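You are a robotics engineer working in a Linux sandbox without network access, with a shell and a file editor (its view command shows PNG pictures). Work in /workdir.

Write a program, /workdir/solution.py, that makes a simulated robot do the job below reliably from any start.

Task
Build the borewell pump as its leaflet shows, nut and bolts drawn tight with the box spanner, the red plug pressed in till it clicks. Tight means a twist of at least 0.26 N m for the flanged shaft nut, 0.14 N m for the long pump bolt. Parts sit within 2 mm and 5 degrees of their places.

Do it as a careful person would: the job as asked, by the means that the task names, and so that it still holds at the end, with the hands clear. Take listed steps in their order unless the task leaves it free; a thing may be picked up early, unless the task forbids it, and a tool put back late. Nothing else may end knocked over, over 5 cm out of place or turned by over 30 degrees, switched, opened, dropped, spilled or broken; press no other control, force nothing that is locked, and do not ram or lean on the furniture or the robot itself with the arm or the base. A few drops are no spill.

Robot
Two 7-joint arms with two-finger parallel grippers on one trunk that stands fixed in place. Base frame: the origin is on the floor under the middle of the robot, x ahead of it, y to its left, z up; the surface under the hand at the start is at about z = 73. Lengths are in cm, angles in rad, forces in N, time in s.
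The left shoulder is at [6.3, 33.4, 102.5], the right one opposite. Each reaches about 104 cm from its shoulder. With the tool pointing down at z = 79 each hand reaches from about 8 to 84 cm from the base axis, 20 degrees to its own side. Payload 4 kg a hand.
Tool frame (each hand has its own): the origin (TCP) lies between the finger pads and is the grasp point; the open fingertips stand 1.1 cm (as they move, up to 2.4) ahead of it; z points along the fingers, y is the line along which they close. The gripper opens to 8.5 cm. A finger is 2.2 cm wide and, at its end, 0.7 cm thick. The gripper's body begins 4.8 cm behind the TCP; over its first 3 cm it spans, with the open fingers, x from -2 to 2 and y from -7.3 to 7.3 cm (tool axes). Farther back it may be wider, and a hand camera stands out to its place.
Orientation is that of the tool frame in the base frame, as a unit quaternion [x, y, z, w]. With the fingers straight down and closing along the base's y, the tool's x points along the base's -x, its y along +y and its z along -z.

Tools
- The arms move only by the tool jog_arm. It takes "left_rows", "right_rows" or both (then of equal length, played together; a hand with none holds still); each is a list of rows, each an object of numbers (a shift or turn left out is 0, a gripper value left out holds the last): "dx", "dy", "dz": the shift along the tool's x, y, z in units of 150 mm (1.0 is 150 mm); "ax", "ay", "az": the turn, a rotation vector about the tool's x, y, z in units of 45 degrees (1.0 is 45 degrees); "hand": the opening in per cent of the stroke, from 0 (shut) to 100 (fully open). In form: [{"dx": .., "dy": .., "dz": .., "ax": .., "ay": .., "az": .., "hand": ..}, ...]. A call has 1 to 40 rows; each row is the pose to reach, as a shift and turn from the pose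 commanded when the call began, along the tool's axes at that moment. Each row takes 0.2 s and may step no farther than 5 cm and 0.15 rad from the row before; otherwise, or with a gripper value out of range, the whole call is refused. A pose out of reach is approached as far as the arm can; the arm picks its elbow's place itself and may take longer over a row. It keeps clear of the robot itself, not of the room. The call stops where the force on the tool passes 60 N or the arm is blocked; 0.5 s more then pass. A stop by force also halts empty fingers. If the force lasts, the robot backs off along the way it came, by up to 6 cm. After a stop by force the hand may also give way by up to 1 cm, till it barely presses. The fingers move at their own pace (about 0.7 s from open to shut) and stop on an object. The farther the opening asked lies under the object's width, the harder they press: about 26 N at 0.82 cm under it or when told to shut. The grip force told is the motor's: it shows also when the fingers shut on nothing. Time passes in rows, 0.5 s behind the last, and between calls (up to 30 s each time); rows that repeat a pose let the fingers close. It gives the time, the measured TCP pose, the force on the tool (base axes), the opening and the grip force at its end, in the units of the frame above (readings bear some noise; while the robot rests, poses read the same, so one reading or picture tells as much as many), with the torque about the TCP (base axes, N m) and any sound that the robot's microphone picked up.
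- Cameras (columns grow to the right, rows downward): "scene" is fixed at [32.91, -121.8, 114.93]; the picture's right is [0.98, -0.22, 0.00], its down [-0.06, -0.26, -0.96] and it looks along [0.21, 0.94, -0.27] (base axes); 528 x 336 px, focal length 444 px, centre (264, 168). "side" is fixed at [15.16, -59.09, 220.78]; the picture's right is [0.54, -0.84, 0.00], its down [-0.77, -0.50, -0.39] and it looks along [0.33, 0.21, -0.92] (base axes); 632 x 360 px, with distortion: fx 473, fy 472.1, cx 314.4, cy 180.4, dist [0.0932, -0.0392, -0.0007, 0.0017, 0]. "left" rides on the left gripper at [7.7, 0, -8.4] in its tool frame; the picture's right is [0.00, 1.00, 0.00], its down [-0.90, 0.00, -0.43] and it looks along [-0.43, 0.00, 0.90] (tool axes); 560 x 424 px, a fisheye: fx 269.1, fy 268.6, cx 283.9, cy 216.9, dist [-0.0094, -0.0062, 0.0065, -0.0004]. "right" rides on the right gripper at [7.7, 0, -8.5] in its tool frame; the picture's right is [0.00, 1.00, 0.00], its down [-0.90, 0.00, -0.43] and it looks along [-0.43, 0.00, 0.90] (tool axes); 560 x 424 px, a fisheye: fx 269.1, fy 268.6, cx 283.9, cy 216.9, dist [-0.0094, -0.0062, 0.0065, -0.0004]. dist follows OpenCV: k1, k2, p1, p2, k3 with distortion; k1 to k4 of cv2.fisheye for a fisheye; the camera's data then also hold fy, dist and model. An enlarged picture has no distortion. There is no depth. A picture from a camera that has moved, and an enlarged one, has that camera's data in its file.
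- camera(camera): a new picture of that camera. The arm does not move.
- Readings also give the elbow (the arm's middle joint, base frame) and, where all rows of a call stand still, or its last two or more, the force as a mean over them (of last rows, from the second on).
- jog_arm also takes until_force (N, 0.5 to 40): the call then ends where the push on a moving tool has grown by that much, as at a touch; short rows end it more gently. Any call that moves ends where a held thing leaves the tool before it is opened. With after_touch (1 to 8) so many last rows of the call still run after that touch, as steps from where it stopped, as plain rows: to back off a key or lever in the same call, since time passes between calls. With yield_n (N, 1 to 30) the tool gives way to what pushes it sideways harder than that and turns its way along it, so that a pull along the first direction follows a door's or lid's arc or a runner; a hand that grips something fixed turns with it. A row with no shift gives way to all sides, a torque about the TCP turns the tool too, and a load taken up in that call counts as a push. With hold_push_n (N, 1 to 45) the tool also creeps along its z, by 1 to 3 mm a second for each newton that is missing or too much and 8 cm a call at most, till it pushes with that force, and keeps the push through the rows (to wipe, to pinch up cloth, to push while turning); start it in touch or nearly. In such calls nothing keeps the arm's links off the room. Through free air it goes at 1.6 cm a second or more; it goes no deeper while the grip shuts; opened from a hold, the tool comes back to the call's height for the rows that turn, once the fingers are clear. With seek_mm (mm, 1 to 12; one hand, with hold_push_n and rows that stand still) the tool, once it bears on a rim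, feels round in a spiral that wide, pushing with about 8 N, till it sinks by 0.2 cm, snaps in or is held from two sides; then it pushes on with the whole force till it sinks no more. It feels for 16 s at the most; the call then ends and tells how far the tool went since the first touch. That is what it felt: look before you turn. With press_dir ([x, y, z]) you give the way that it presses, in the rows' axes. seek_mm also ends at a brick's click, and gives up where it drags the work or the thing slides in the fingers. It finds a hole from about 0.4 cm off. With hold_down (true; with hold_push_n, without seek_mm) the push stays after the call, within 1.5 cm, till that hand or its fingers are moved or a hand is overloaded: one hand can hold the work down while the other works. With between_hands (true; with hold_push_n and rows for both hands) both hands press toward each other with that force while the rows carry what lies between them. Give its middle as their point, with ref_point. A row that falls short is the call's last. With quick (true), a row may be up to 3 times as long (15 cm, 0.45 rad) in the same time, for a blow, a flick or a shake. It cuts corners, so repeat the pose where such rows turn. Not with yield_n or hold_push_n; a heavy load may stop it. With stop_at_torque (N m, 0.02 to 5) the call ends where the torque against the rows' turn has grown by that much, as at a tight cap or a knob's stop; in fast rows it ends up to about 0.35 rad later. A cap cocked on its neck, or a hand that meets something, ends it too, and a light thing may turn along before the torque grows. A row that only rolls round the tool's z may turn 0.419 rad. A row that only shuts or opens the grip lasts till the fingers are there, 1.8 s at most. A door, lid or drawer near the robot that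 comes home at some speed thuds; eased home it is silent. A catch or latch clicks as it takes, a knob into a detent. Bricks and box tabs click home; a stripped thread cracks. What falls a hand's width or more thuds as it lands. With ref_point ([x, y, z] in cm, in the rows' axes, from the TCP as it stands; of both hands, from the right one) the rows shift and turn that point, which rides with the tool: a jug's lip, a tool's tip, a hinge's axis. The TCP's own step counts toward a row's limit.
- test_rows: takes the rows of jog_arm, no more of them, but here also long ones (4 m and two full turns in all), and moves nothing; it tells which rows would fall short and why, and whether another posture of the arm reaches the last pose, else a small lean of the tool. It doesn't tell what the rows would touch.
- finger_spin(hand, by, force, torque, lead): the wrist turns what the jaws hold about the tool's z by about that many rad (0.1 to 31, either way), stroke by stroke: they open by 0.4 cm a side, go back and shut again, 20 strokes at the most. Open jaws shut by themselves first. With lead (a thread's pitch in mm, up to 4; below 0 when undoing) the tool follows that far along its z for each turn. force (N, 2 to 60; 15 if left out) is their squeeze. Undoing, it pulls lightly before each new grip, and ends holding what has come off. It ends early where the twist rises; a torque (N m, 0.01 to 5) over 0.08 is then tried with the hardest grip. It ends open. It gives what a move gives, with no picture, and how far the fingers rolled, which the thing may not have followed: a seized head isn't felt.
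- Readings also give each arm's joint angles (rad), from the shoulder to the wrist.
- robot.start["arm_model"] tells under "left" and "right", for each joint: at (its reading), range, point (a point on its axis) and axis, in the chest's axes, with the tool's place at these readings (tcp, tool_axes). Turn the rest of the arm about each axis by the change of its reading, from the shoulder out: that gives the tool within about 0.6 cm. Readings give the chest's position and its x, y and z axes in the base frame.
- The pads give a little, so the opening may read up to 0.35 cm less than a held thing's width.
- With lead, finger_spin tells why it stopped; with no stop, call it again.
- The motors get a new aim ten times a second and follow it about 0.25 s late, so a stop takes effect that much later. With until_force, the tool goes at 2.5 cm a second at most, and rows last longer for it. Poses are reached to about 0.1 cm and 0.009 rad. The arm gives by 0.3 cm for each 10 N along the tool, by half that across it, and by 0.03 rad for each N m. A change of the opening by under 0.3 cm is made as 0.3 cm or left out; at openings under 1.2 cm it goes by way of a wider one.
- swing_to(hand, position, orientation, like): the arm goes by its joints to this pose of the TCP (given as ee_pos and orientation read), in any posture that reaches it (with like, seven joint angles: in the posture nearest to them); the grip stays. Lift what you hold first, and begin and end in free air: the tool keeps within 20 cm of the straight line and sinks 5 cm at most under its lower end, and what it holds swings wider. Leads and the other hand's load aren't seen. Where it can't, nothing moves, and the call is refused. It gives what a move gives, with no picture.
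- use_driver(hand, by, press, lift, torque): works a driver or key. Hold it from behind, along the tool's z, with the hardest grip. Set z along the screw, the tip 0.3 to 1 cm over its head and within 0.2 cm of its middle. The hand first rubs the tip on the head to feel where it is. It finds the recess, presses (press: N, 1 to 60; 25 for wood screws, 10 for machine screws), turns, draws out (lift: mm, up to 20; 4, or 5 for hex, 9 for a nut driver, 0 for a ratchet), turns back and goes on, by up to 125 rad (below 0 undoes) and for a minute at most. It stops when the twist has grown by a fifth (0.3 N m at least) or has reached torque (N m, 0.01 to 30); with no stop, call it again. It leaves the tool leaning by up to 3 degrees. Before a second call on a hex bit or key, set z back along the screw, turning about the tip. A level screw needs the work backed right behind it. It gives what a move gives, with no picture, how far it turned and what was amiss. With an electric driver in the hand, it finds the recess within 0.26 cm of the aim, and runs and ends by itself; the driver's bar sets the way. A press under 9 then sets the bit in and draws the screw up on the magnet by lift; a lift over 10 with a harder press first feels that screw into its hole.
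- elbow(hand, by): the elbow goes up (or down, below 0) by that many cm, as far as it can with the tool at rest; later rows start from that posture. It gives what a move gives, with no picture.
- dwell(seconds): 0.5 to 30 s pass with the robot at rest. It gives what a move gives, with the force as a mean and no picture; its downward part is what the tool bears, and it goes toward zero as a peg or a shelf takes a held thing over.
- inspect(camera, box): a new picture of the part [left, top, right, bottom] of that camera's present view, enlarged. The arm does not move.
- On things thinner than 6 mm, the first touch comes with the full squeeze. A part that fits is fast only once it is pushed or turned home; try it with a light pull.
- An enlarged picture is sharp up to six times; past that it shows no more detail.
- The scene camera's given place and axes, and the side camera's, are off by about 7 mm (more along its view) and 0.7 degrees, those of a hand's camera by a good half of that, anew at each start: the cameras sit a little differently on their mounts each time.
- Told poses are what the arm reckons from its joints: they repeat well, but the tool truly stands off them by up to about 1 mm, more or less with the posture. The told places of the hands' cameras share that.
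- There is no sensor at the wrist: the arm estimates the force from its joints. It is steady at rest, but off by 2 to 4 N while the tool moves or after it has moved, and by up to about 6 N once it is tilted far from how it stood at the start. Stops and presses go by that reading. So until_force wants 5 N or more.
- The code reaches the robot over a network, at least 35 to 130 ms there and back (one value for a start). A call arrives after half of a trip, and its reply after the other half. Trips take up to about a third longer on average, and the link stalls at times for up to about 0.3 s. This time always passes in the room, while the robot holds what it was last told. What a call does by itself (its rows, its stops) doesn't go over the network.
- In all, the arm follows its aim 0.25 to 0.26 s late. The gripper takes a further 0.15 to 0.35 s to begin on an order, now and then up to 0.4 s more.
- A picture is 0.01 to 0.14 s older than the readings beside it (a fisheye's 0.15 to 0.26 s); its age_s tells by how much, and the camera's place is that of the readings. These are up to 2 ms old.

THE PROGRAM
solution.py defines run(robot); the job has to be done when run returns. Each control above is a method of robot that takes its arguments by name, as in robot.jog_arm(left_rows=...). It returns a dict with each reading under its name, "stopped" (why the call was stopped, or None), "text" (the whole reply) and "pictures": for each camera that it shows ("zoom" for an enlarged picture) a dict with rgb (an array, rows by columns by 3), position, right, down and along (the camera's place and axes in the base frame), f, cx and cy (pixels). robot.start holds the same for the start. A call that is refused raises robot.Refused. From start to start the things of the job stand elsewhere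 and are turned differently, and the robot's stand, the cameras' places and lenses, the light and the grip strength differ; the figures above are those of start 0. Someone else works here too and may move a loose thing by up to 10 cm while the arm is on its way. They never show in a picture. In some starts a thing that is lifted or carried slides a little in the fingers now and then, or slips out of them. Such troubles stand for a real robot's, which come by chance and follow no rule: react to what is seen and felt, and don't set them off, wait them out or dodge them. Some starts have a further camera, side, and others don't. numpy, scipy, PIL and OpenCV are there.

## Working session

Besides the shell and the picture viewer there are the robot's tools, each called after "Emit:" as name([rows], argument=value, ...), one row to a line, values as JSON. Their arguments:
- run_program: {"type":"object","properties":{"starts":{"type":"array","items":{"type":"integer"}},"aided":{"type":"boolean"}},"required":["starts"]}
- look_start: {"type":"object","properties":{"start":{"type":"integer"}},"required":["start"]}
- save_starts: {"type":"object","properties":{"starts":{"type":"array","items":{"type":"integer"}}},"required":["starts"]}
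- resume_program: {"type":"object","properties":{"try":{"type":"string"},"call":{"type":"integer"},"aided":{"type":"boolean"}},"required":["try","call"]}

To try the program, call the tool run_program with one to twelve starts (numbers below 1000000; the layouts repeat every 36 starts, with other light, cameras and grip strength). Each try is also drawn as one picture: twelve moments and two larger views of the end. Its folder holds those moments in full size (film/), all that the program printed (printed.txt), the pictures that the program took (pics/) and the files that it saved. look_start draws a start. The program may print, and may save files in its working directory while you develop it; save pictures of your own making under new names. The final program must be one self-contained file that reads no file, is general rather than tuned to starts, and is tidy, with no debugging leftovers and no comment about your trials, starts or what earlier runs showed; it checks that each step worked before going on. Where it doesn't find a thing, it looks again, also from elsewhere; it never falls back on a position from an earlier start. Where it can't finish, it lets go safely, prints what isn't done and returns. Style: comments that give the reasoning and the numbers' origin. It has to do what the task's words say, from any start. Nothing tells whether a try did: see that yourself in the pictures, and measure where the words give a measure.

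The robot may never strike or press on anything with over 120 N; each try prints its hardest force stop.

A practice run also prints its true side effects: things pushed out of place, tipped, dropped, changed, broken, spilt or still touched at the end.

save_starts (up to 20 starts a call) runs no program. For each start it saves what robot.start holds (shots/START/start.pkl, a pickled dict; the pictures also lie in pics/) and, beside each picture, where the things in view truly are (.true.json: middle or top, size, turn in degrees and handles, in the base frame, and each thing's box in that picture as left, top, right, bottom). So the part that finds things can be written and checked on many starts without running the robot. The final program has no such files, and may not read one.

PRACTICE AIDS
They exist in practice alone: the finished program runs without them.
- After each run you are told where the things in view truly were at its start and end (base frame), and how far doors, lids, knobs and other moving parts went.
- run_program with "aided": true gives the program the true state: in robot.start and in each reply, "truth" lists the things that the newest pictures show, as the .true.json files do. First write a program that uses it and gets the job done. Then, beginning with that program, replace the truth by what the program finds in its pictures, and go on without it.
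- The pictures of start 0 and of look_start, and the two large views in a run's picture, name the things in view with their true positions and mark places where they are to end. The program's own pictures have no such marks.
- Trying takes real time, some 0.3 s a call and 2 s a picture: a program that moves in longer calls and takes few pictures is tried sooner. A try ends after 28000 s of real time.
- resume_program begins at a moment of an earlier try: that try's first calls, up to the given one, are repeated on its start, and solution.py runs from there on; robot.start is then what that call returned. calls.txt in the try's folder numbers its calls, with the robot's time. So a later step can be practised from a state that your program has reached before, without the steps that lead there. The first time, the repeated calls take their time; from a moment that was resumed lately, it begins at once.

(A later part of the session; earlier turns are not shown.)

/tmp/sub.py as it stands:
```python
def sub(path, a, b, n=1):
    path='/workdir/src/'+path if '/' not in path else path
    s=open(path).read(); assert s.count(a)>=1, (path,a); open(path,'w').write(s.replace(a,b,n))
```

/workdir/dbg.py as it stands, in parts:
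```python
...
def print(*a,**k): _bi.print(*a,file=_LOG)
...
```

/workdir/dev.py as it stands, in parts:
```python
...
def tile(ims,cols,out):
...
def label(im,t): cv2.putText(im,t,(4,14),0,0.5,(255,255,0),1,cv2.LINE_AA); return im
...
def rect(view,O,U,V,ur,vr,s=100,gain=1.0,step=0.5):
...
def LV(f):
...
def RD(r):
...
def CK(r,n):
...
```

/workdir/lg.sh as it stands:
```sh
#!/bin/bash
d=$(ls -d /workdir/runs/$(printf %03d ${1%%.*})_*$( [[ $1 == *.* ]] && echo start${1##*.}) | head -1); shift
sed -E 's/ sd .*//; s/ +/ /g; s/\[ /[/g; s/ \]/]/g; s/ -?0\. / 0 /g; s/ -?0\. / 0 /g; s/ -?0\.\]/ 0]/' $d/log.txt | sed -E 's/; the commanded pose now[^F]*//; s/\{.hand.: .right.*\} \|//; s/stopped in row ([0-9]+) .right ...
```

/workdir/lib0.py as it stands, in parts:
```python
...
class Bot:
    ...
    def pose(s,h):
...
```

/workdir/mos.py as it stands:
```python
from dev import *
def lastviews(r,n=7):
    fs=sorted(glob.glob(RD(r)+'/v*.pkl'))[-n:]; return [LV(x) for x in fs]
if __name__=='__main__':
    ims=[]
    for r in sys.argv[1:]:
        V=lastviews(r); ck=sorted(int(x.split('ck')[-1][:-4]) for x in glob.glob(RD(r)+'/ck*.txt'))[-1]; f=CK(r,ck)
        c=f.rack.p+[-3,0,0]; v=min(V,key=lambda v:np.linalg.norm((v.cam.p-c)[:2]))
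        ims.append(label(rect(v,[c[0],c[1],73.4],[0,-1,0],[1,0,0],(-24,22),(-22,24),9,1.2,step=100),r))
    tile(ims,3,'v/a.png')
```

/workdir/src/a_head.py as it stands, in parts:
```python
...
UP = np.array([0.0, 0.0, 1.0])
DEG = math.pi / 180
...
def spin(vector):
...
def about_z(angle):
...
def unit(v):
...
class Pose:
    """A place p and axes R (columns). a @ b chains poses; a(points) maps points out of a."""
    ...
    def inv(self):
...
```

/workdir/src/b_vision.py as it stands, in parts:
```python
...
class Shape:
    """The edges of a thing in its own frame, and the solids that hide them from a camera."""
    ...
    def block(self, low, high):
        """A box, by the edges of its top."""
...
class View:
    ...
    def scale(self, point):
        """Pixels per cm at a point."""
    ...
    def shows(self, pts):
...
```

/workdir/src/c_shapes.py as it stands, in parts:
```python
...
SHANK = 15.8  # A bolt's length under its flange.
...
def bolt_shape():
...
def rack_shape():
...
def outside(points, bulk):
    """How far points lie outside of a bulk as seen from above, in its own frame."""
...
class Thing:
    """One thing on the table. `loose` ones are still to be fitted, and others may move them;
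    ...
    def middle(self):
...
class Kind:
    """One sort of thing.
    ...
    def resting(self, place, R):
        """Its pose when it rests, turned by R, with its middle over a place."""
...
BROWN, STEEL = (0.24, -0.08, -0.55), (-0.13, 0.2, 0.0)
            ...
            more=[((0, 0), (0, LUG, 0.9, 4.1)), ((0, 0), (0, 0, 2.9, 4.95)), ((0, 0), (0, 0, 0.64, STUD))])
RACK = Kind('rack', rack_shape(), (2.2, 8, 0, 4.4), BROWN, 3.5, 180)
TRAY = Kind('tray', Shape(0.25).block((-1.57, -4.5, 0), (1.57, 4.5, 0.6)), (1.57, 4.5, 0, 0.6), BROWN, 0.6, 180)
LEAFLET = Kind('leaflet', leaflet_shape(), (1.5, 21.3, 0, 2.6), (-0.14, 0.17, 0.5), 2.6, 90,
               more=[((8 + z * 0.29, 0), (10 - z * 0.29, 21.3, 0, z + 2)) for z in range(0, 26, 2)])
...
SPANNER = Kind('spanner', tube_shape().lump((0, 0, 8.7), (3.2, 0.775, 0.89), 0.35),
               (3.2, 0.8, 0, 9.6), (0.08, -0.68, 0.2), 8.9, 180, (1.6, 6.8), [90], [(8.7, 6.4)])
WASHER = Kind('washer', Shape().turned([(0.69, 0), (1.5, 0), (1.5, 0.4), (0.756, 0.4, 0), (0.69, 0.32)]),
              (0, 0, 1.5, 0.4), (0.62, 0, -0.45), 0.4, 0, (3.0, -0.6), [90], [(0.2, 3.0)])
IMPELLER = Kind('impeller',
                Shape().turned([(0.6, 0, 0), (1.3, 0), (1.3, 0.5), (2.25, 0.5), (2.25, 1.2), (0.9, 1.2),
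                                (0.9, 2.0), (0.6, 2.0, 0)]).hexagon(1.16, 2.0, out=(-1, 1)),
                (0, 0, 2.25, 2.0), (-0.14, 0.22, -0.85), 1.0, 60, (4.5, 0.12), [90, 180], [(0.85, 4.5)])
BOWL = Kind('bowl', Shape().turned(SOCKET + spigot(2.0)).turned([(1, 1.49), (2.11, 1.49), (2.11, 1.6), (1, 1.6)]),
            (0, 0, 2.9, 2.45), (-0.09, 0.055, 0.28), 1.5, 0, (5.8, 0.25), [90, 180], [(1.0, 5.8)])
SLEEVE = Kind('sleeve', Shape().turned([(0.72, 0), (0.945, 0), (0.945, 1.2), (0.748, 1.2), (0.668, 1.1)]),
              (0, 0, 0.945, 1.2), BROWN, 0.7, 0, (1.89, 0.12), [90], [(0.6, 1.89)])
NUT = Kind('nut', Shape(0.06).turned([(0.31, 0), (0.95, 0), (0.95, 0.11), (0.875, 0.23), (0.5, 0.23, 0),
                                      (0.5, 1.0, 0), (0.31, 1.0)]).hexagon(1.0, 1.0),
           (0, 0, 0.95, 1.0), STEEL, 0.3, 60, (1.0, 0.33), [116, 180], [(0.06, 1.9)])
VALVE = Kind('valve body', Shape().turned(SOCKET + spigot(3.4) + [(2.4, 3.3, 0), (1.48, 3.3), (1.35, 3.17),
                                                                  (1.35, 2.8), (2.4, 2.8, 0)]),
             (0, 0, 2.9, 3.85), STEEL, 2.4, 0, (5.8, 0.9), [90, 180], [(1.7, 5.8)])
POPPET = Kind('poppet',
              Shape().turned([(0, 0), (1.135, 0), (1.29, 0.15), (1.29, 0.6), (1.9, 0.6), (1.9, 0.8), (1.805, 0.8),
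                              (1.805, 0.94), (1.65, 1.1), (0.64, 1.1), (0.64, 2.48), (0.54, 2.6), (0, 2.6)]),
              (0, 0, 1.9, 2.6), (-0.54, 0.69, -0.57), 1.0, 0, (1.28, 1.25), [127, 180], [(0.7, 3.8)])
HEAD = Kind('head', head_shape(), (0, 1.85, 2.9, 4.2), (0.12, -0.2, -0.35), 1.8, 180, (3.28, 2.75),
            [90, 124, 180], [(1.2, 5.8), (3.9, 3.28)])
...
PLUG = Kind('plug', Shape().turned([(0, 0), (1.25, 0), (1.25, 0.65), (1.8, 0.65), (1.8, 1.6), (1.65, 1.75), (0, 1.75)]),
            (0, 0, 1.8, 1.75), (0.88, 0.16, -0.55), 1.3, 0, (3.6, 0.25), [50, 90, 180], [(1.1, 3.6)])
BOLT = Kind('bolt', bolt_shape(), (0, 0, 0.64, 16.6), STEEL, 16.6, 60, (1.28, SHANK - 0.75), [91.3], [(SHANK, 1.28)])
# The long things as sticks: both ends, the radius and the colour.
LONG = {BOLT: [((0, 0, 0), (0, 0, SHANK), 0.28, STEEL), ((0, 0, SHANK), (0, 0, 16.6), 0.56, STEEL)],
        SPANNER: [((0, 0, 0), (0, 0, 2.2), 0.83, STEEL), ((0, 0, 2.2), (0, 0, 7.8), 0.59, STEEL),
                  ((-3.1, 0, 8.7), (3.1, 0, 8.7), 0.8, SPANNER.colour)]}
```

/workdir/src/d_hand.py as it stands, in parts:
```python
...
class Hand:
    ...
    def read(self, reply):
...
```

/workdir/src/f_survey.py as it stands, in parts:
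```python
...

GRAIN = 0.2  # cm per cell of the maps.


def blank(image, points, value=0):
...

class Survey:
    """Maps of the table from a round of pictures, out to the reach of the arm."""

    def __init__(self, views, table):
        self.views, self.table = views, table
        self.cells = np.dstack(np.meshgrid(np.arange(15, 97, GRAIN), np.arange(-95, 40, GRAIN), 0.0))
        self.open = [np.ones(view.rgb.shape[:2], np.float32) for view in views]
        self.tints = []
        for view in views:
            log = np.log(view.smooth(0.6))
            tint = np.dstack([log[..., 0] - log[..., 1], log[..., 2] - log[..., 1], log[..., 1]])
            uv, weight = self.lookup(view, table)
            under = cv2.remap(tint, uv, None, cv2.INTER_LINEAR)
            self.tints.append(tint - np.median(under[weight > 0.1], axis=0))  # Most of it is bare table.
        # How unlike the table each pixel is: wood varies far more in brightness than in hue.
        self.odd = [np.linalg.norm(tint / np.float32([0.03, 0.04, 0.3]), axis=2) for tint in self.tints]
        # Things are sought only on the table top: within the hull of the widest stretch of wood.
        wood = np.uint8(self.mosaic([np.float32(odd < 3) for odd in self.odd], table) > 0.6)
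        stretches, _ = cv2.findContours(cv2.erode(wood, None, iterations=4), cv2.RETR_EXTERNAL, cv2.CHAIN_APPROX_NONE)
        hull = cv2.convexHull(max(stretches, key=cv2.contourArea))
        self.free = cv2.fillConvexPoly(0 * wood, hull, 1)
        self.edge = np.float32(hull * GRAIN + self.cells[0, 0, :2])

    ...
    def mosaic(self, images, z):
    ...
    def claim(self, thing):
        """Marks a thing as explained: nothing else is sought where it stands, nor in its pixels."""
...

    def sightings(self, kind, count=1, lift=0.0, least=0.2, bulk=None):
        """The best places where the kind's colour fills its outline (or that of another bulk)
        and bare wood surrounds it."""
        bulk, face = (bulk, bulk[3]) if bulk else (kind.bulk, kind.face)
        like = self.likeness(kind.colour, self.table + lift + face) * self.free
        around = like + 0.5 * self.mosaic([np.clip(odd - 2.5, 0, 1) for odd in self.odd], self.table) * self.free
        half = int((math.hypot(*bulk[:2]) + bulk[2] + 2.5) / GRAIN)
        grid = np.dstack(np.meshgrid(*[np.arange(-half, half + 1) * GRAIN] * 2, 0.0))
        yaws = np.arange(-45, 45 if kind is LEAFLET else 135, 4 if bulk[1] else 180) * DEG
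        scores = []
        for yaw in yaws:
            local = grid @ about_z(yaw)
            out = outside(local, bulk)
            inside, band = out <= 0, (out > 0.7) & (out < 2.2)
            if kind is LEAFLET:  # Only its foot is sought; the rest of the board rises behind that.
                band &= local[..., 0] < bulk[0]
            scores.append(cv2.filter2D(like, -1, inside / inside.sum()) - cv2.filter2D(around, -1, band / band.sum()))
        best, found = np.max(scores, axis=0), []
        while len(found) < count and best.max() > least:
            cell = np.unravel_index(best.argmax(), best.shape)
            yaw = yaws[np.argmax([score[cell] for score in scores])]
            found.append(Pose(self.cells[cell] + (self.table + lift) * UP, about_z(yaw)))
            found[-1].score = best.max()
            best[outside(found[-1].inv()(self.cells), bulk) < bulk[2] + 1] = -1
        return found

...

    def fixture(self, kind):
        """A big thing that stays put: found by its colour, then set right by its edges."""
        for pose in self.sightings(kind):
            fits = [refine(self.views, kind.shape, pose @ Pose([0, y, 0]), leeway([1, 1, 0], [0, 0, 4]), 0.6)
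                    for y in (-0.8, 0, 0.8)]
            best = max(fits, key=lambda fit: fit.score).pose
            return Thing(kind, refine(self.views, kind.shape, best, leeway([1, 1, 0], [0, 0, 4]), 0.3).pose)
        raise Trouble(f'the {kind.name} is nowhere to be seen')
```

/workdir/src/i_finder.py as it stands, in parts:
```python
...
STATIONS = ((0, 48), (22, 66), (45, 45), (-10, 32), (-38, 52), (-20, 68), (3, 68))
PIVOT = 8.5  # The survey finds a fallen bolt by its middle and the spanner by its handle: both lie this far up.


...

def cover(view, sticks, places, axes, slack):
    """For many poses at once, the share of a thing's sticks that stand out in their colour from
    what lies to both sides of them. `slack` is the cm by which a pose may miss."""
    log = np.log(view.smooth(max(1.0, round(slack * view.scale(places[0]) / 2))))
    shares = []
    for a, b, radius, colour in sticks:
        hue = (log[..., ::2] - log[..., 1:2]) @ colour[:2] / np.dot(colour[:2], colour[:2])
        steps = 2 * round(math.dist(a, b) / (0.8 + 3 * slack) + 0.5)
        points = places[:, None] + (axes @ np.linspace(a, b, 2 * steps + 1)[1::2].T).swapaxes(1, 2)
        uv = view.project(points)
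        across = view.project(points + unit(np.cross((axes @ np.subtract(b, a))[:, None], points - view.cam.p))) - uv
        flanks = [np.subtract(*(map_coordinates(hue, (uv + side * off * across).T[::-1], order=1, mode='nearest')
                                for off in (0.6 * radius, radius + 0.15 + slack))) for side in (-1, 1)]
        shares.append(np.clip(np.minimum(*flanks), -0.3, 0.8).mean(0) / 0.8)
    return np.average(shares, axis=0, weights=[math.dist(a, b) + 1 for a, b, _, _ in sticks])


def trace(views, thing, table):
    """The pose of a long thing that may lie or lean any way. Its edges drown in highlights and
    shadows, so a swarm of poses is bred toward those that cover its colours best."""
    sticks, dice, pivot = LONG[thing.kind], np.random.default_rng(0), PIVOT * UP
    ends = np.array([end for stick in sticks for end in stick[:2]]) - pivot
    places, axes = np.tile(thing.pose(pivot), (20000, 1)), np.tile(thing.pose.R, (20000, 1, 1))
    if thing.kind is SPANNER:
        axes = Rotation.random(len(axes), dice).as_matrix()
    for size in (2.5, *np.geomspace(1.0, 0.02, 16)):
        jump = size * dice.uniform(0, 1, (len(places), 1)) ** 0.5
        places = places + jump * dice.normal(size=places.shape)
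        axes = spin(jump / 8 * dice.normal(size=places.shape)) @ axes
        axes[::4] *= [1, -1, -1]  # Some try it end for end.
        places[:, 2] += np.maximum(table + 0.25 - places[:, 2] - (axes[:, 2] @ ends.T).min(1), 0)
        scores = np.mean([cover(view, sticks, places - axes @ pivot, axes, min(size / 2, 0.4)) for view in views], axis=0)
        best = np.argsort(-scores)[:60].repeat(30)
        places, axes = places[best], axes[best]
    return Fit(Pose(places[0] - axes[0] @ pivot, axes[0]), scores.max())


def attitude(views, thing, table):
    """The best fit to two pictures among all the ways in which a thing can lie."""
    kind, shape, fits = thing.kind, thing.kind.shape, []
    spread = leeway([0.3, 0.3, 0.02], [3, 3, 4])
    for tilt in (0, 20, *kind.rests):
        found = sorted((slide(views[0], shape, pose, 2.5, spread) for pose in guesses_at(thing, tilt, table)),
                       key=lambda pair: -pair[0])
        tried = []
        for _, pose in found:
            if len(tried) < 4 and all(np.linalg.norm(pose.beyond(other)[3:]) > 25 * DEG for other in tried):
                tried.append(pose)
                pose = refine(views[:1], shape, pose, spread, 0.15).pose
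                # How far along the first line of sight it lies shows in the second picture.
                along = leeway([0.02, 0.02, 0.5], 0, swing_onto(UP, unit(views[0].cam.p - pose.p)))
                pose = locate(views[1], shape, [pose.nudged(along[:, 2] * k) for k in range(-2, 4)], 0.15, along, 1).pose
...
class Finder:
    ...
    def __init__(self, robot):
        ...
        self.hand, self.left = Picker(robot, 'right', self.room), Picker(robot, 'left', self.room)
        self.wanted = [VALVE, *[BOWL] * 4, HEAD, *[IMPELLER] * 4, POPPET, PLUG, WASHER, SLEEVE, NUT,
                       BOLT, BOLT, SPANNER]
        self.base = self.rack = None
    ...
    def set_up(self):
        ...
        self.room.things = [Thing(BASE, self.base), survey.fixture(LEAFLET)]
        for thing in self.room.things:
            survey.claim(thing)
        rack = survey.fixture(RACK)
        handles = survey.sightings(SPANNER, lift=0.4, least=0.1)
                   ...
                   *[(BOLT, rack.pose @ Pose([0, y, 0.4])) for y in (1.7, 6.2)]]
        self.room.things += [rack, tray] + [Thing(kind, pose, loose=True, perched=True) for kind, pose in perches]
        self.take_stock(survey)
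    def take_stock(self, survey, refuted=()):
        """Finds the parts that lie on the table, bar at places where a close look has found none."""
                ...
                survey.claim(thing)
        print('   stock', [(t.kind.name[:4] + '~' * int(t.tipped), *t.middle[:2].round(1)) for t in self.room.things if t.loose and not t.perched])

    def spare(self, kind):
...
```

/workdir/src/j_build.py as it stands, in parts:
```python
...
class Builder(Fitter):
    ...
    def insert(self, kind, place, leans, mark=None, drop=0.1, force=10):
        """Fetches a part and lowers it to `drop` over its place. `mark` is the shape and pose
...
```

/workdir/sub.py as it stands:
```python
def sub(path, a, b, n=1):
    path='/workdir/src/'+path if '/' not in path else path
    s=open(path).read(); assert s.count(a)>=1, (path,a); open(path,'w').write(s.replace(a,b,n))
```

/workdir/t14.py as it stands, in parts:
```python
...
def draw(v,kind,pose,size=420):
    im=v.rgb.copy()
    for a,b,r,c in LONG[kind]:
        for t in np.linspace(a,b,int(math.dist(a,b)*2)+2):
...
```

```bash
cd /workdir && cat > t15.py <<'E'
from mos import *
from t14 import draw
import builtins
ims=[]
for r in ('56.3','56.6','56.7','56.13','56.14','56.17'):
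    V=lastviews(r); ck=sorted(int(x.split('ck')[-1][:-4]) for x in glob.glob(RD(r)+'/ck*.txt'))[-1]; f=CK(r,ck)
    f.room.things=[t for t in f.room.things if not(t.loose and t.perched)]
    s=Survey(V,f.room.table); p=builtins.print; builtins.print=lambda *a:0; f.take_stock(s); builtins.print=p
    print(r,[(t.kind.name[:4]+'~'*int(t.tipped),*t.middle[:2].round(1)) for t in f.room.things if t.kind in(BOLT,SPANNER,NUT,WASHER)])
    c=f.rack.p+[-3,0,0]; v=min(V,key=lambda v:np.linalg.norm((v.cam.p-c)[:2]))
    im=label(rect(v,[c[0],c[1],73.4],[0,-1,0],[1,0,0],(-24,22),(-22,24),9,1.2,step=100),r)
    for t in f.room.things:
        if t.kind in(BOLT,SPANNER,NUT,WASHER):
            for q in t.pose(t.kind.points[::7]) if t.kind not in LONG else t.pose(np.vstack([np.linspace(a,b,12) for a,b,_,_ in LONG[t.kind]])):
                cv2.circle(im,(int((c[1]-q[1]+24)*9),int((24-q[0]+c[0])*9)),1,(0,255,0),-1)
    ims.append(im)
tile(ims,3,'v/a.png')
E
python3 t15.py
```

```text
56.3 [('nut', 63.8, -16.6), ('bolt~', 56.2, -6.8), ('bolt~', 46.4, -11.6), ('span~', 56.7, -20.6)]
56.6 [('wash', 65.4, 5.8), ('nut', 62.6, -12.4), ('bolt~', 80.4, 17.2), ('bolt~', 55.2, 1.2), ('span~', 72.0, -9.8)]
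56.7 [('nut', 80.2, 9.8), ('bolt~', 73.8, 15.6), ('bolt~', 75.0, 6.0), ('span~', 68.4, -15.7)]
56.13 [('wash', 59.2, -5.6), ('nut', 78.6, 9.2), ('bolt~', 63.6, -5.4), ('bolt~', 78.2, 4.0), ('span~', 79.7, -3.0)]
56.14 [('wash', 72.0, -11.6), ('nut', 68.6, -22.6), ('bolt~', 59.6, 25.6), ('bolt~', 50.0, 25.4)]
56.17 [('wash', 66.8, -3.8), ('nut', 63.4, 0.0), ('bolt~', 61.8, 5.8), ('bolt~', 64.0, 0.2), ('span~', 65.7, -23.8)]
```

View /workdir/v/a.png

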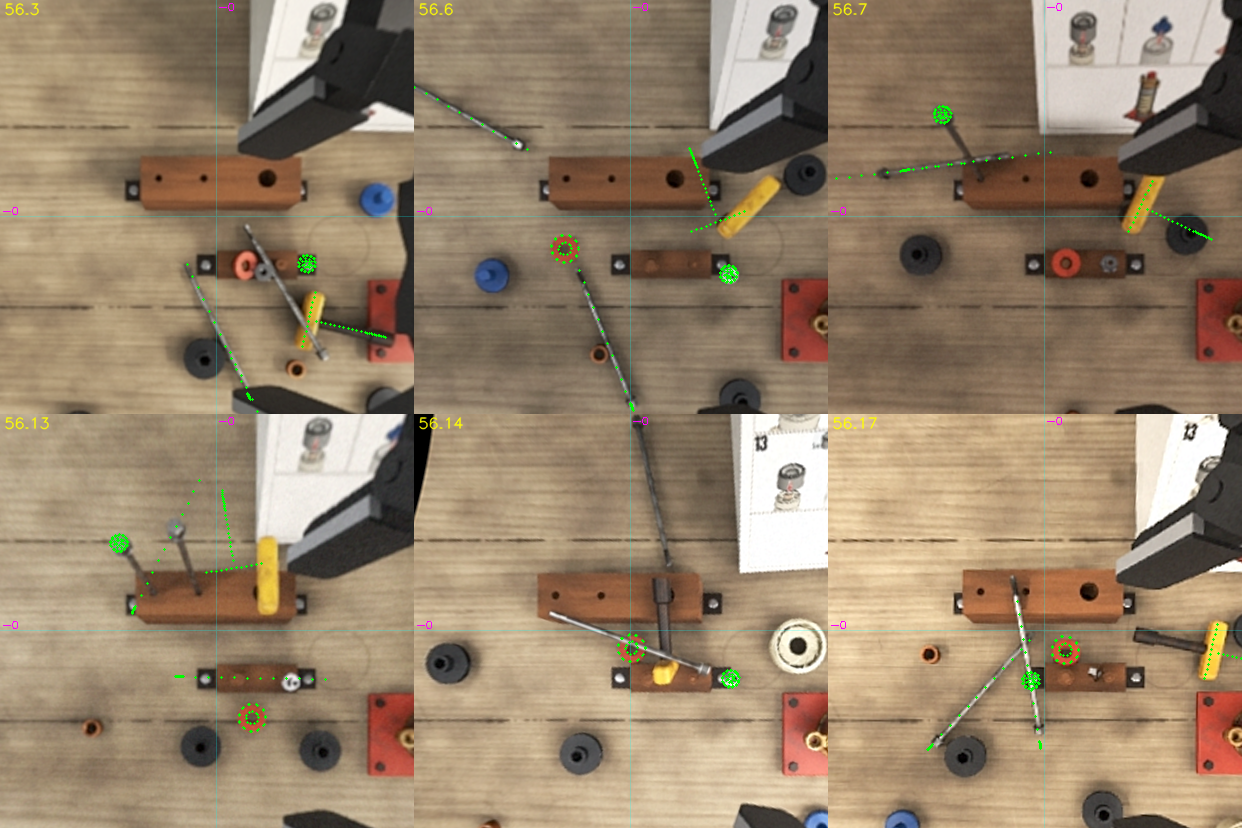

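```bash
cd /workdir && for d in runs/05[2-5]_*; do echo -n "$(basename $d): "; awk '/== discharge head/{f=1} /== second bolt/{f=0} f&&/short|pull|SLIP/{printf "%s %s; ",$1,$2}' $d/log.txt; echo; done; ./lg.sh 55.1 . 400 | awk '/== discharge head/{f=1} /== first bolt/{f=0} f' | cut -c1-220
```

```text
052_start0: 
053_start0: short -0.12; TEST [; TEST [; TEST [; TEST [; TEST [; TEST [; TEST [; TEST [; TEST [; TEST [; TEST [; TEST [; TEST [; TEST [; TEST [; TEST [; TEST [; TEST [; TEST [; TEST [; TEST [; TEST [; TEST [; TEST [; TEST [; TEST [; TEST [; TEST [; TEST [; TEST [; TEST [; TEST [; TEST [; TEST [; TEST [; TEST [; TEST [; TEST [; TEST [; TEST [; TEST [; TEST [; TEST [; TEST [; TEST [; TEST [; TEST [; TEST [; 
053_start1: TEST [; TEST [; TEST [; TEST [; TEST [; TEST [; TEST [; TEST [; TEST [; TEST [; TEST [; TEST [; TEST [; TEST [; TEST [; TEST [; TEST [; TEST [; TEST [; TEST [; TEST [; TEST [; TEST [; TEST [; TEST [; TEST [; TEST [; TEST [; TEST [; TEST [; TEST [; TEST [; TEST [; TEST [; TEST [; TEST [; TEST [; TEST [; TEST [; TEST [; TEST [; TEST [; TEST [; TEST [; TEST [; TEST [; TEST [; TEST [; 
053_start10: short 0.05; short 14.78; pull True; short 0.05; 
053_start2: 
053_start3: TEST [; TEST [; TEST [; TEST [; TEST [; TEST [; TEST [; TEST [; TEST [-0.1; TEST [-0.08; 
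053_start5: 
053_start8: 
053_start9: 
054_start0: short -0.03; TEST [; short 0.06; 
054_start1: short -0.02; TEST [-0.48; short 0.55; pull True; short 0.63; pull True; 
054_start10: short 0.43; pull True; short 0.00; TEST [; short 0.03; 
054_start2: 
054_start3: short 0.09; TEST [; short 0.05; 
054_start5: short -0.12; TEST [; short -0.01; 
055_start0: 
055_start1: short -0.10; TEST [; short -0.11; 
055_start2: short 0.08; TEST [; short 0.06; 
055_start23: short -0.05; TEST [; short -0.01; 
055_start8: short -0.05; TEST [; short 0.02; 
055_start9: 
== discharge head at call 624 t 1444
 plan bolt cost 2.0 lean -20 turn 150
 #628 examine BOLT 0.65 d [-0.12 -0.01 -0.05 -1.31 1.54 0.06]
 plan bolt cost 3.9 lean -19 turn 140
 #636 held BOLT 0.68 d [0.12 -0.13 0.03 -0.63 -0.41 -0.52]
 #638 sight EYE 0.67 d [0.05 0.11 0 0 0 0]
 short -0.10 [-0.6 -1.1 -3.3]
 #646 examine BOLT 0.56 d [-0.01 0.03 0.06 0.45 -0.05 -0.18]
 #649 examine BOLT 0.54 d [0.01 0 0.04 -0.08 -0.01 -0.02]
 #651 t1561 finger_spin  fingers rolled: 17.279 strokes: 6 F [0.9, -0.5, 0.3] T [0.1, -0.1, 0.1] w 1.61
 z [57.51 -21.02 94.52]
 #652 t1632 finger_spin  fingers rolled: 15.708 strokes: 6 F [-0.1, 0.4, -0.3] T [0.02, -0.18, 0.13] w 1.61
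 z [57.44 -21.03 94.28]
 #653 t1670 finger_spin  fingers rolled: 5.184 strokes: 4 stopped: the twist at the wrist rose to the torque asked for F [0.3, 0.5, 0.7] T [0.05, 0.0, 0.16] w 1.61
 z [57.45 -21.02 94.23]
```

```bash
cd /workdir && cat > /tmp/a.py <<'E'
import sys; sys.path.insert(0,'/workdir')
from dev import *
r='55.8'; cks=sorted(int(x.split('ck')[-1][:-4]) for x in glob.glob(RD(r)+'/ck*.txt')); f=CK(r,cks[-1])
tray=[t for t in f.room.things if t.kind is TRAY][0].pose; rack=f.rack
V=[LV(x) for x in sorted(glob.glob(RD(r)+'/v*.pkl'))]
ims=[]
for P,y in ((tray,5.7),(tray,-5.7),(tray,2.5),(tray,-2.5),(rack,9.3),(rack,-9.3)):
    c=P([0,y,0.3]); ok=[v for v in V if v.shows(np.array([c+[1.5,0,0],c-[1.5,0,0],c+[0,1.5,0],c-[0,1.5,0]])).all()]
    v=max(ok,key=lambda v:v.scale(c)*(unit(v.cam.p-c)[2])**4); print(v.n,v.scale(c),P.inv()(v.cam.p))
    ims.append(label(rect(v,P([0,0,0.3]),P.R[:,1],-P.R[:,0],(y-2.5,y+2.5),(-2.5,2.5),80,1.4),str(v.n)))
tile(ims,3,'v/a.png')
E
python3 /tmp/a.py
```

```text
12 7.501600886649526 [ 3.166 -2.533 35.071]
292 69.69012938157987 [-7.793  3.88  15.067]
77 83.1781676283084 [ 1.174  3.562 20.33 ]
288 72.78936529393559 [ 0.378 -2.055 18.48 ]
12 6.941588052611333 [-5.156 -7.047 35.071]
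12 7.639814402349275 [-5.156 -7.047 35.071]
```

View /workdir/v/a.png

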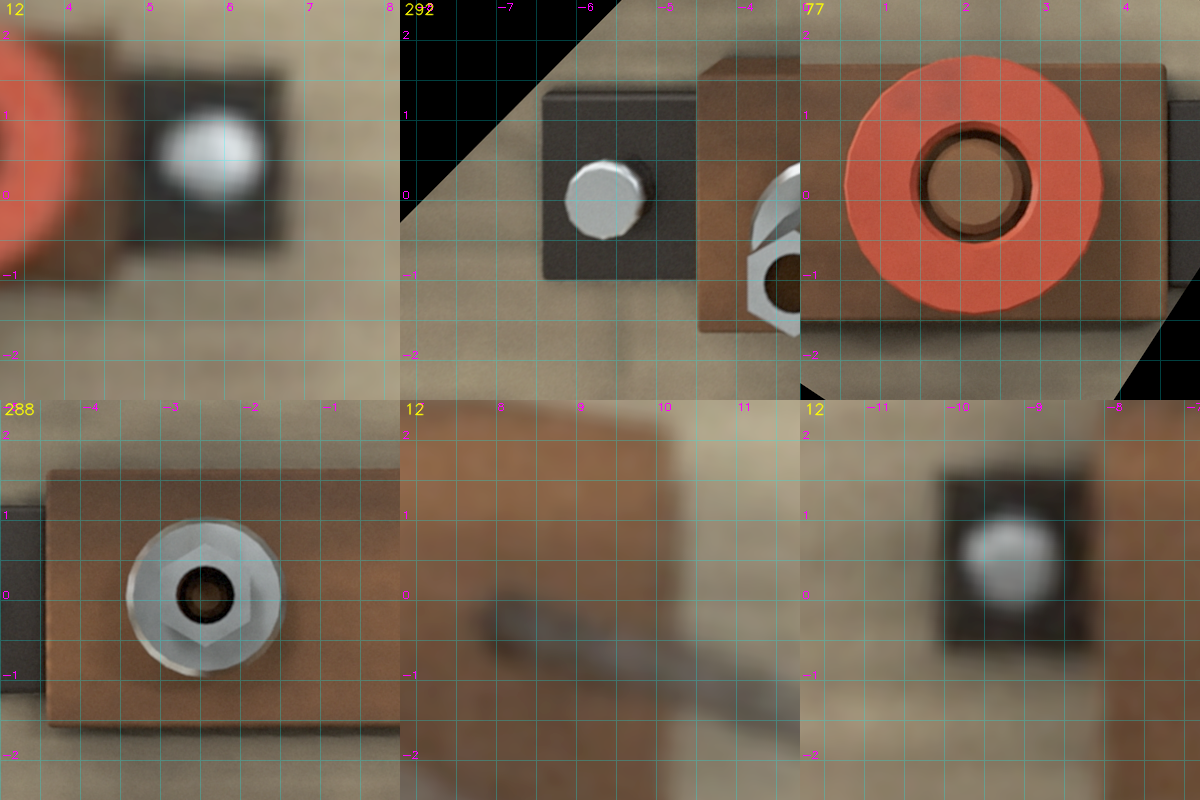

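```bash
cd /workdir && python3 - <<'E'
from sub import sub
sub('c_shapes.py',"""RACK = Kind('rack', rack_shape(), (2.2, 8, 0, 4.4), BROWN, 3.5, 180)
TRAY = Kind('tray', Shape(0.25).block((-1.57, -4.5, 0), (1.57, 4.5, 0.6)), (1.57, 4.5, 0, 0.6), BROWN, 0.6, 180)
""","""# Rack and tray are screwed down by a bracket at each end.
RACK = Kind('rack', rack_shape(), (2.2, 8, 0, 4.4), BROWN, 3.5, 180, more=[((0, 0), (1.1, 10, 0, 0.3))])
TRAY = Kind('tray', Shape(0.25).block((-1.57, -4.5, 0), (1.57, 4.5, 0.6)), (1.57, 4.5, 0, 0.55), BROWN, 0.6, 180,
            more=[((0, 0), (1.1, 6.5, 0, 0.3))])
SCREW = Kind('screw', Shape(), (0, 0, 0.5, 0.65), STEEL, 0.65)
""")
sub('c_shapes.py',"(1.6, 6.8), [90], [(8.7, 6.4)])","(1.6, 6.8), [90.4], [(5.6, 1.18), (3.5, 1.18)])")
sub('c_shapes.py',"""BOLT = Kind('bolt', bolt_shape(), (0, 0, 0.64, 16.6), STEEL, 16.6, 60, (1.28, SHANK - 0.75), [91.3], [(SHANK, 1.28)])
""","""BOLT = Kind('bolt', bolt_shape(), (0, 0, 0.64, 16.6), STEEL, 16.6, 60, (1.28, SHANK - 0.75), [88.7],
            [(z, 0.56) for z in (13.7, 10, 6.5)])
""")
sub('f_survey.py',"""        self.open = [np.ones(view.rgb.shape[:2], np.float32) for view in views]
""","""        self.open = [np.ones(view.rgb.shape[:2], np.float32) for view in views]  # Pixels not yet explained.
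""")
sub('f_survey.py',"""        self.free = cv2.fillConvexPoly(0 * wood, hull, 1)
""","""        self.top = cv2.fillConvexPoly(0 * wood, hull, 1)
        self.free = self.top.copy()
""")
sub('f_survey.py',"""    def sightings(self""","""    def claim_only(self, things):
        self.free, self.open = self.top.copy(), [np.ones_like(unhidden) for unhidden in self.open]
        for thing in things:
            self.claim(thing)

    def peaks(self, score, bulk, turn, count, least, lift=0.0):
        \"\"\"The poses of a bulk, turned by up to so many degrees, at which `score` is highest.
        That takes a patch of places in the bulk's frame and gives a map.\"\"\"
        half = int((math.hypot(*bulk[:2]) + bulk[2] + 2.5) / GRAIN)
        patch = np.dstack(np.meshgrid(*[np.arange(-half, half + 1) * GRAIN] * 2, 0.0))
        yaws = np.arange(-45, turn - 45, 4 if bulk[1] else 180) * DEG
        scores = [score(patch @ about_z(yaw)) for yaw in yaws]
        best, found = np.max(scores, axis=0), []
        while len(found) < count and best.max() > least:
            cell = np.unravel_index(best.argmax(), best.shape)
            yaw = yaws[np.argmax([score[cell] for score in scores])]
            found.append(Pose(self.cells[cell] + (self.table + lift) * UP, about_z(yaw)))
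            found[-1].score = best.max()
            best[outside(found[-1].inv()(self.cells), bulk) < bulk[2] + 1] = -1
        return found

    def sightings(self""")
s=open('src/f_survey.py').read()
a=s.index("        half = int((math.hypot(*bulk[:2]) + bulk[2] + 2.5) / GRAIN)\n        grid"); b=s.index("    def fixture(")
s=s[:a]+'''
        def score(patch):
            out = outside(patch, bulk)
            band = (out > 0.7) & (out < 2.2)
            if kind is LEAFLET:  # Only its foot is sought; the rest of the board rises behind that.
                band &= patch[..., 0] < bulk[0]
            return mean_over(like, out <= 0) - mean_over(around, band)

        return self.peaks(score, bulk, 90 if kind is LEAFLET else 180, count, least, lift)

    def rods(self, count):
        """Lines as long as a bolt that are bluer than what lies to either side of them."""
        hue = self.mosaic([np.clip(tint[..., 1] - tint[..., 0], -0.05, 0.2) / 0.2 for tint in self.tints], self.table + 1)

        def score(patch):
            line, *sides = (mean_over(hue * self.free, outside(patch - [x, 0, 0], (0.3, 8, 0)) <= 0) for x in (0, -1, 1))
            return line - np.maximum(*sides)

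        return self.peaks(score, (0, 8, 0.3), 180, count, 0.1)

    def standing(self, kind, count):
        return [] if kind in LONG else self.sightings(kind, count)

    def fallen(self, kind, count):
        """Rough poses of things of this kind that lie on their sides."""
        if kind is SPANNER:  # Its handle shows best.
            return [pose @ Pose([0, -8.7, 0.8], spin([-math.pi / 2, 0, 0]))
                    for pose in self.sightings(kind, count, least=0.1, bulk=(3.2, 0.8, 0, 1.2))]
        lump = (0, 0, math.sqrt(kind.radius * kind.height / 2), kind.radius)
        return [kind.resting(pose.p, pose.R @ about_z(math.pi / 2) @ spin([0, kind.rests[0] * DEG, 0]))
                for pose in (self.rods(count) if kind is BOLT else self.sightings(kind, count, least=0.05, bulk=lump))]

'''+s[b:]
s=s.replace('''class Survey:''','''def mean_over(image, mask):
    return cv2.filter2D(image, -1, mask / mask.sum())


class Survey:''')
open('src/f_survey.py','w').write(s)
sub('i_finder.py',"""        self.room.things += [rack, tray] + [""","""        self.room.things += [rack, tray] + [Thing(SCREW, thing.pose @ Pose([0, end * (thing.kind.bulk[1] + 1.1), 0]))
                                            for thing in (rack, tray) for end in (-1, 1)]
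        self.room.things += [""")
s=open('src/i_finder.py').read()
a=s.index("        for thing in self.room.things:\n            survey.claim(thing)\n        for search, kind"); b=s.index("        print('   stock'")
s=s[:a]+'''        for kinds in (ON_TABLE, ON_PERCHES):
            # What stood in the rack or on the tray may have fallen onto these, so it is sought there too.
            survey.claim_only(thing for thing in self.room.things if kinds is ON_TABLE or thing.kind not in (RACK, TRAY))
            for search, kind in itertools.product((survey.standing, survey.fallen), dict.fromkeys(kinds)):
                missing = self.wanted.count(kind) - len(self.spare(kind))
                wrong = [thing.middle[:2] for thing in refuted if thing.kind is kind]
                found = [Thing(kind, pose, loose=True) for pose in search(kind, missing + len(wrong))] if missing else []
                for thing in found if kind in LONG else []:
                    nearest = sorted(survey.views, key=lambda view: np.linalg.norm(view.cam.p - thing.middle))[:3]
                    fit = trace(nearest, thing, self.room.table); print('   rough', kind.name, '%.2f' % fit.score, thing.middle, fit.pose([0, 0, kind.height / 2]), '%.0f' % (fit.pose.tilt / DEG))
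                    thing.pose = fit.pose
                for thing in [thing for thing in found if all(math.dist(thing.middle[:2], p) > 1.5 for p in wrong)][:missing]:
                    self.room.things.append(thing)
                    survey.claim(thing)
'''+s[b:]
s=s.replace('''        self.wanted = [VALVE, *[BOWL] * 4, HEAD, *[IMPELLER] * 4, POPPET, PLUG, WASHER, SLEEVE, NUT,
                       BOLT, BOLT, SPANNER]''','''        self.wanted = ON_TABLE + ON_PERCHES''')
s=s.replace('''PIVOT = 8.5''','''ON_TABLE = [VALVE, *[BOWL] * 4, HEAD, *[IMPELLER] * 4, POPPET, PLUG, SLEEVE]  # Those that are hardest to mistake come first.
ON_PERCHES = [SPANNER, BOLT, BOLT, WASHER, NUT]
PIVOT = 8.5''')
open('src/i_finder.py','w').write(s)
E
python3 - <<'E'
s=open('/workdir/t15.py').read()
s=s.replace("    s=Survey(V,f.room.table); p=builtins.print; builtins.print=lambda *a:0; f.take_stock(s); builtins.print=p\n","""    f.room.things+=[Thing(SCREW,t.pose@Pose([0,e*(t.kind.bulk[1]+1.1),0])) for t in f.room.things if t.kind in(RACK,TRAY) for e in(-1,1)]
    t0=time.time(); s=Survey(V,f.room.table); p=builtins.print; builtins.print=lambda *a:'stock' in a[0] or p(*a); f.take_stock(s); builtins.print=p; print('%.0fs'%(time.time()-t0))
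""")
open('/workdir/t15.py','w').write(s)
E
python3 t15.py
```

```text
   rough spanner 0.30 [ 56.723 -20.6    73.808] [ 56.627 -20.406  74.118] 97
   rough bolt 0.03 [58.2   29.2   73.495] [56.475 26.296 78.945] 132
   rough bolt 0.30 [56.4   -6.8   73.495] [56.702 -6.53  73.39 ] 89
24s
56.3 [('wash', 63.8, -9.2), ('nut', 62.8, -11.8), ('span~', 56.6, -20.4), ('bolt~', 56.5, 26.3), ('bolt~', 56.7, -6.5)]
   rough spanner 0.29 [ 72.641 -11.002  73.78 ] [ 70.197 -11.588  78.194] 25
   rough bolt 0.22 [80.4   17.2   73.467] [80.799 17.778 73.557] 88
   rough bolt 0.30 [55.4    1.    73.467] [55.655  1.386 73.388] 89
23s
56.6 [('wash', 65.4, 5.8), ('nut', 62.4, -12.6), ('span', 70.2, -11.6), ('bolt~', 80.8, 17.8), ('bolt~', 55.7, 1.4)]
   rough spanner 0.23 [ 68.352 -15.935  73.848] [64.566 -9.22  77.851] 18
   rough bolt 0.29 [74.4    9.8   73.535] [73.434  9.027 76.88 ] 66
   rough bolt 0.03 [57.    34.    73.535] [58.064 30.881 78.802] 50
23s
56.7 [('wash', 63.8, -3.6), ('nut', 80.2, 9.8), ('span', 64.6, -9.2), ('bolt~', 73.4, 9.0), ('bolt~', 58.1, 30.9)]
   rough spanner 0.26 [ 74.275 -10.871  73.805] [71.69  -4.255 85.543] 153
   rough bolt 0.04 [58.    33.6   73.492] [55.651 33.023 78.572] 129
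   rough bolt 0.02 [67.6   33.6   73.492] [65.832 31.377 78.081] 126
22s
56.13 [('wash', 59.2, -5.6), ('nut', 78.6, 9.2), ('span~', 71.7, -4.3), ('bolt~', 55.7, 33.0), ('bolt~', 65.8, 31.4)]
   rough bolt 0.05 [78.    24.8   73.529] [79.453 21.545 78.827] 121
   rough bolt 0.22 [ 89.4   -14.     73.529] [ 89.228 -13.968  73.543] 88
19s
56.14 [('wash', 71.8, -11.6), ('nut', 22.4, -29.6), ('bolt~', 79.5, 21.5), ('bolt~', 89.2, -14.0)]
   rough spanner 0.38 [ 65.723 -23.8    73.771] [ 67.717 -16.21   73.762] 91
   rough bolt 0.36 [62.     5.4   73.458] [62.498  5.163 73.568] 88
   rough bolt 0.03 [57.2   33.8   73.458] [57.469 30.63  78.807] 130
23s
56.17 [('wash', 66.6, -3.8), ('nut', 66.6, 1.2), ('span~', 67.7, -16.2), ('bolt~', 62.5, 5.2), ('bolt~', 57.5, 30.6)]
```

```bash
cd /workdir && cat > /tmp/a.py <<'E'
import sys; sys.path.insert(0,'/workdir')
from mos import *
ims=[]
for r in ('56.3','56.14','56.17'):
    V=lastviews(r); ck=sorted(int(x.split('ck')[-1][:-4]) for x in glob.glob(RD(r)+'/ck*.txt'))[-1]; f=CK(r,ck)
    s=Survey(V,f.room.table); s.claim_only(t for t in f.room.things if not t.perched and t.kind not in(RACK,TRAY))
    hue = s.mosaic([np.clip(tint[..., 1] - tint[..., 0], -0.05, 0.2) / 0.2 for tint in s.tints], s.table + 1)
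    im=np.uint8(np.clip(np.dstack([hue*200+50,hue*200+50,(hue*200+50)*s.free]),0,255))
    ims.append(np.ascontiguousarray(im.transpose(1,0,2)[::-1,::-1]))
tile(ims,2,'v/a.png')
E
python3 /tmp/a.py
```

```text
(no output)
```

View /workdir/v/a.png

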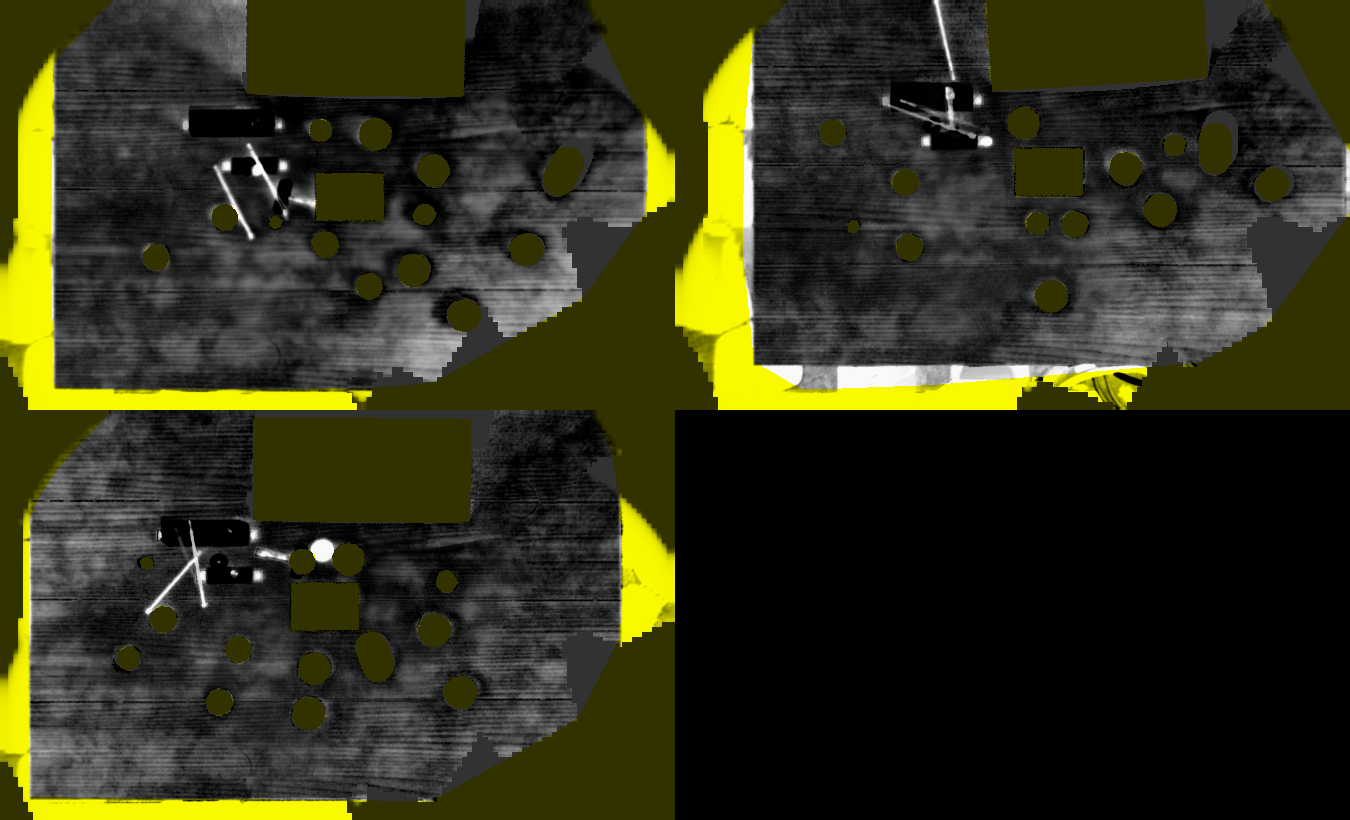

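```bash
cd /workdir && python3 - <<'E'
from sub import sub
sub('f_survey.py',"""(mean_over(hue * self.free, outside(patch - [x, 0, 0], (0.3, 8, 0)) <= 0) for x in (0, -1, 1))
            return line - np.maximum(*sides)
""","""(mean_over(hue, outside(patch - [x, 0, 0], (0.3, 8, 0)) <= 0) for x in (0, -1, 1))
            return (line - np.maximum(*sides)) * self.top
""")
s=open('src/f_survey.py').read()
a=s.index("    def fallen("); b=s.index("    def fixture(")
s=s[:a]+'''    def fallen(self, kind, count):
        """Rough poses of things of this kind that lie on their sides."""
        flat = about_z(math.pi / 2) @ spin([0, kind.rests[0] * DEG, 0])
        if kind not in LONG:
            lump = (0, 0, math.sqrt(kind.radius * kind.height / 2), kind.radius)
            return [kind.resting(pose.p, pose.R @ flat) for pose in self.sightings(kind, count, least=0.05, bulk=lump)]
        # A long one may lean on something, so the nearest pictures have to bear it out. Of the spanner the handle shows best.
        fits = []
        for pose in self.rods(count + 2) if kind is BOLT else self.sightings(kind, count, least=0.05, bulk=(0, 0, 1.2, 1.2)):
            nearest = sorted(self.views, key=lambda view: np.linalg.norm(view.cam.p - pose.p))[:3]
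            fits.append(trace(nearest, kind, Pose(pose.p + UP, pose.R @ flat) @ Pose(-PIVOT * UP), self.table))
            print('   rough', kind.name, '%.2f %.2f' % (pose.score, fits[-1].score), pose.p, fits[-1].pose([0, 0, kind.height / 2]), '%.0f' % (fits[-1].pose.tilt / DEG))
        return [fit.pose for fit in sorted(fits, key=lambda fit: -fit.score) if fit.score > 0.1]

'''+s[b:]
s=s.replace("""        around = like + 0.5 * self.mosaic([np.clip(odd - 2.5, 0, 1) for odd in self.odd], self.table) * self.free
""","""        odd = self.mosaic([np.clip(odd - 2.5, 0, 1) for odd in self.odd], self.table) * self.free
        around = like + (0 if kind in (NUT, SPANNER) else 0.5) * odd  # These two may lie on the tray.
""")
# move cover/trace ahead of the survey
t=open('src/i_finder.py').read()
a=t.index("def cover("); b=t.index("def attitude(")
piece=t[a:b]; t=t[:a]+t[b:]
a=t.index("                for thing in found if kind in LONG else []:"); b=t.index("                for thing in [thing for thing in found")
t=t[:a]+t[b:]
t=t.replace("PIVOT = 8.5  # The survey finds a fallen bolt by its middle and the spanner by its handle: both lie this far up.\n","")
open('src/i_finder.py','w').write(t)
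piece=piece.replace("def trace(views, thing, table):","def trace(views, kind, near, table):").replace("LONG[thing.kind]","LONG[kind]").replace("thing.pose","near").replace("thing.kind","kind")
s=s.replace("class Survey:",piece+"class Survey:").replace("GRAIN = 0.2  # cm per cell of the maps.\n","GRAIN = 0.2  # cm per cell of the maps.\nPIVOT = 8.5  # A fallen bolt is sought by its middle and the spanner by its handle: both lie this far up.\n")
open('src/f_survey.py','w').write(s)
E
python3 t15.py
```

```text
   rough spanner 0.77 0.30 [ 59.2   -17.2    73.008] [ 56.625 -20.411  74.104] 97
   rough bolt 0.69 0.30 [56.4   -6.8   73.008] [56.706 -6.529 73.392] 89
   rough bolt 0.49 0.39 [ 62.    -13.     73.008] [ 61.011 -13.614  74.432] 83
   rough bolt 0.33 0.18 [ 47.6   -11.2    73.008] [54.281 -7.77  73.614] 92
   rough bolt 0.27 0.19 [65.    -2.6   73.008] [63.154 -3.337 73.292] 90
28s
56.3 [('wash', 63.8, -9.2), ('nut', 62.8, -11.8), ('span~', 56.6, -20.4), ('bolt~', 61.0, -13.6), ('bolt~', 56.7, -6.5)]
   rough spanner 0.33 0.29 [ 69.   -11.6   72.98] [ 70.207 -11.591  78.184] 25
   rough bolt 0.79 0.22 [80.4  17.2  72.98] [80.804 17.785 73.551] 88
   rough bolt 0.61 0.30 [55.4   1.   72.98] [55.651  1.383 73.389] 89
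   rough bolt 0.40 0.03 [59.4  34.2  72.98] [65.411 30.755 78.982] 126
   rough bolt 0.34 0.02 [69.4  34.2  72.98] [67.536 31.633 77.984] 125
28s
56.6 [('wash', 65.4, 5.8), ('nut', 62.4, -12.6), ('span', 70.2, -11.6), ('bolt~', 55.7, 1.4), ('bolt~', 80.8, 17.8)]
   rough spanner 0.32 0.25 [71.    -8.6   73.048] [65.779 -9.344 77.541] 37
   rough bolt 0.67 0.29 [74.4    9.8   73.048] [73.426  9.083 76.864] 66
   rough bolt 0.33 0.18 [75.8    0.2   73.048] [73.515  6.227 77.923] 124
   rough bolt 0.28 0.29 [73.    19.4   73.048] [73.449  9.025 76.873] 114
   rough bolt 0.16 0.01 [75.6   34.    73.048] [74.974 31.895 78.052] 123
24s
56.7 [('wash', 63.8, -3.6), ('nut', 80.2, 9.8), ('span~', 65.8, -9.3), ('bolt~', 73.4, 9.1), ('bolt~', 73.4, 9.0)]
   rough spanner 0.46 0.24 [72.4   -7.2   73.005] [72.084 -5.62  78.151] 7
   rough bolt 0.18 0.03 [61.2   33.8   73.005] [61.858 30.003 79.592] 127
   rough bolt 0.12 0.00 [ 80.6   -83.4    73.005] [ 76.155 -83.011  77.658] 122
   rough bolt 0.12 0.02 [77.2   33.8   73.005] [83.199 35.886 77.678] 119
   rough bolt 0.11 0.02 [ 57.8   -75.     73.005] [ 58.343 -74.539  77.136] 111
25s
56.13 [('wash', 59.2, -5.6), ('nut', 63.2, -9.8), ('span', 72.1, -5.6)]
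   rough spanner 0.34 0.51 [ 69.2   -15.2    73.042] [ 73.508 -16.108  77.953] 103
   rough bolt 0.76 0.22 [ 88.6   -14.2    73.042] [ 89.225 -13.975  73.533] 88
   rough bolt 0.40 0.31 [ 23.    -47.2    73.042] [ 25.202 -45.027  81.112] 144
   rough bolt 0.36 0.01 [ 61.4   -95.     73.042] [ 64.354 -92.044  77.021] 102
   rough bolt 0.29 0.64 [75.2   -9.8   73.042] [ 72.424 -12.495  78.158] 87
26s
56.14 [('wash', 71.8, -11.6), ('nut', 22.4, -29.6), ('span~', 73.5, -16.1), ('bolt~', 72.4, -12.5), ('bolt~', 25.2, -45.0)]
   rough spanner 0.74 0.38 [ 65.2   -19.6    72.971] [ 67.715 -16.213  73.781] 91
   rough bolt 0.67 0.35 [62.2    5.2   72.971] [61.685  5.9   73.541] 90
   rough bolt 0.46 0.52 [65.     0.4   72.971] [65.22   0.222 76.122] 109
   rough bolt 0.29 0.35 [55.    11.8   72.971] [61.448  6.074 73.596] 91
   rough bolt 0.29 0.44 [55.    -1.4   72.971] [63.107 -0.119 75.581] 73
25s
56.17 [('wash', 66.6, -3.8), ('nut', 66.4, 1.0), ('span~', 67.7, -16.2), ('bolt~', 65.2, 0.2), ('bolt~', 63.1, -0.1)]
```

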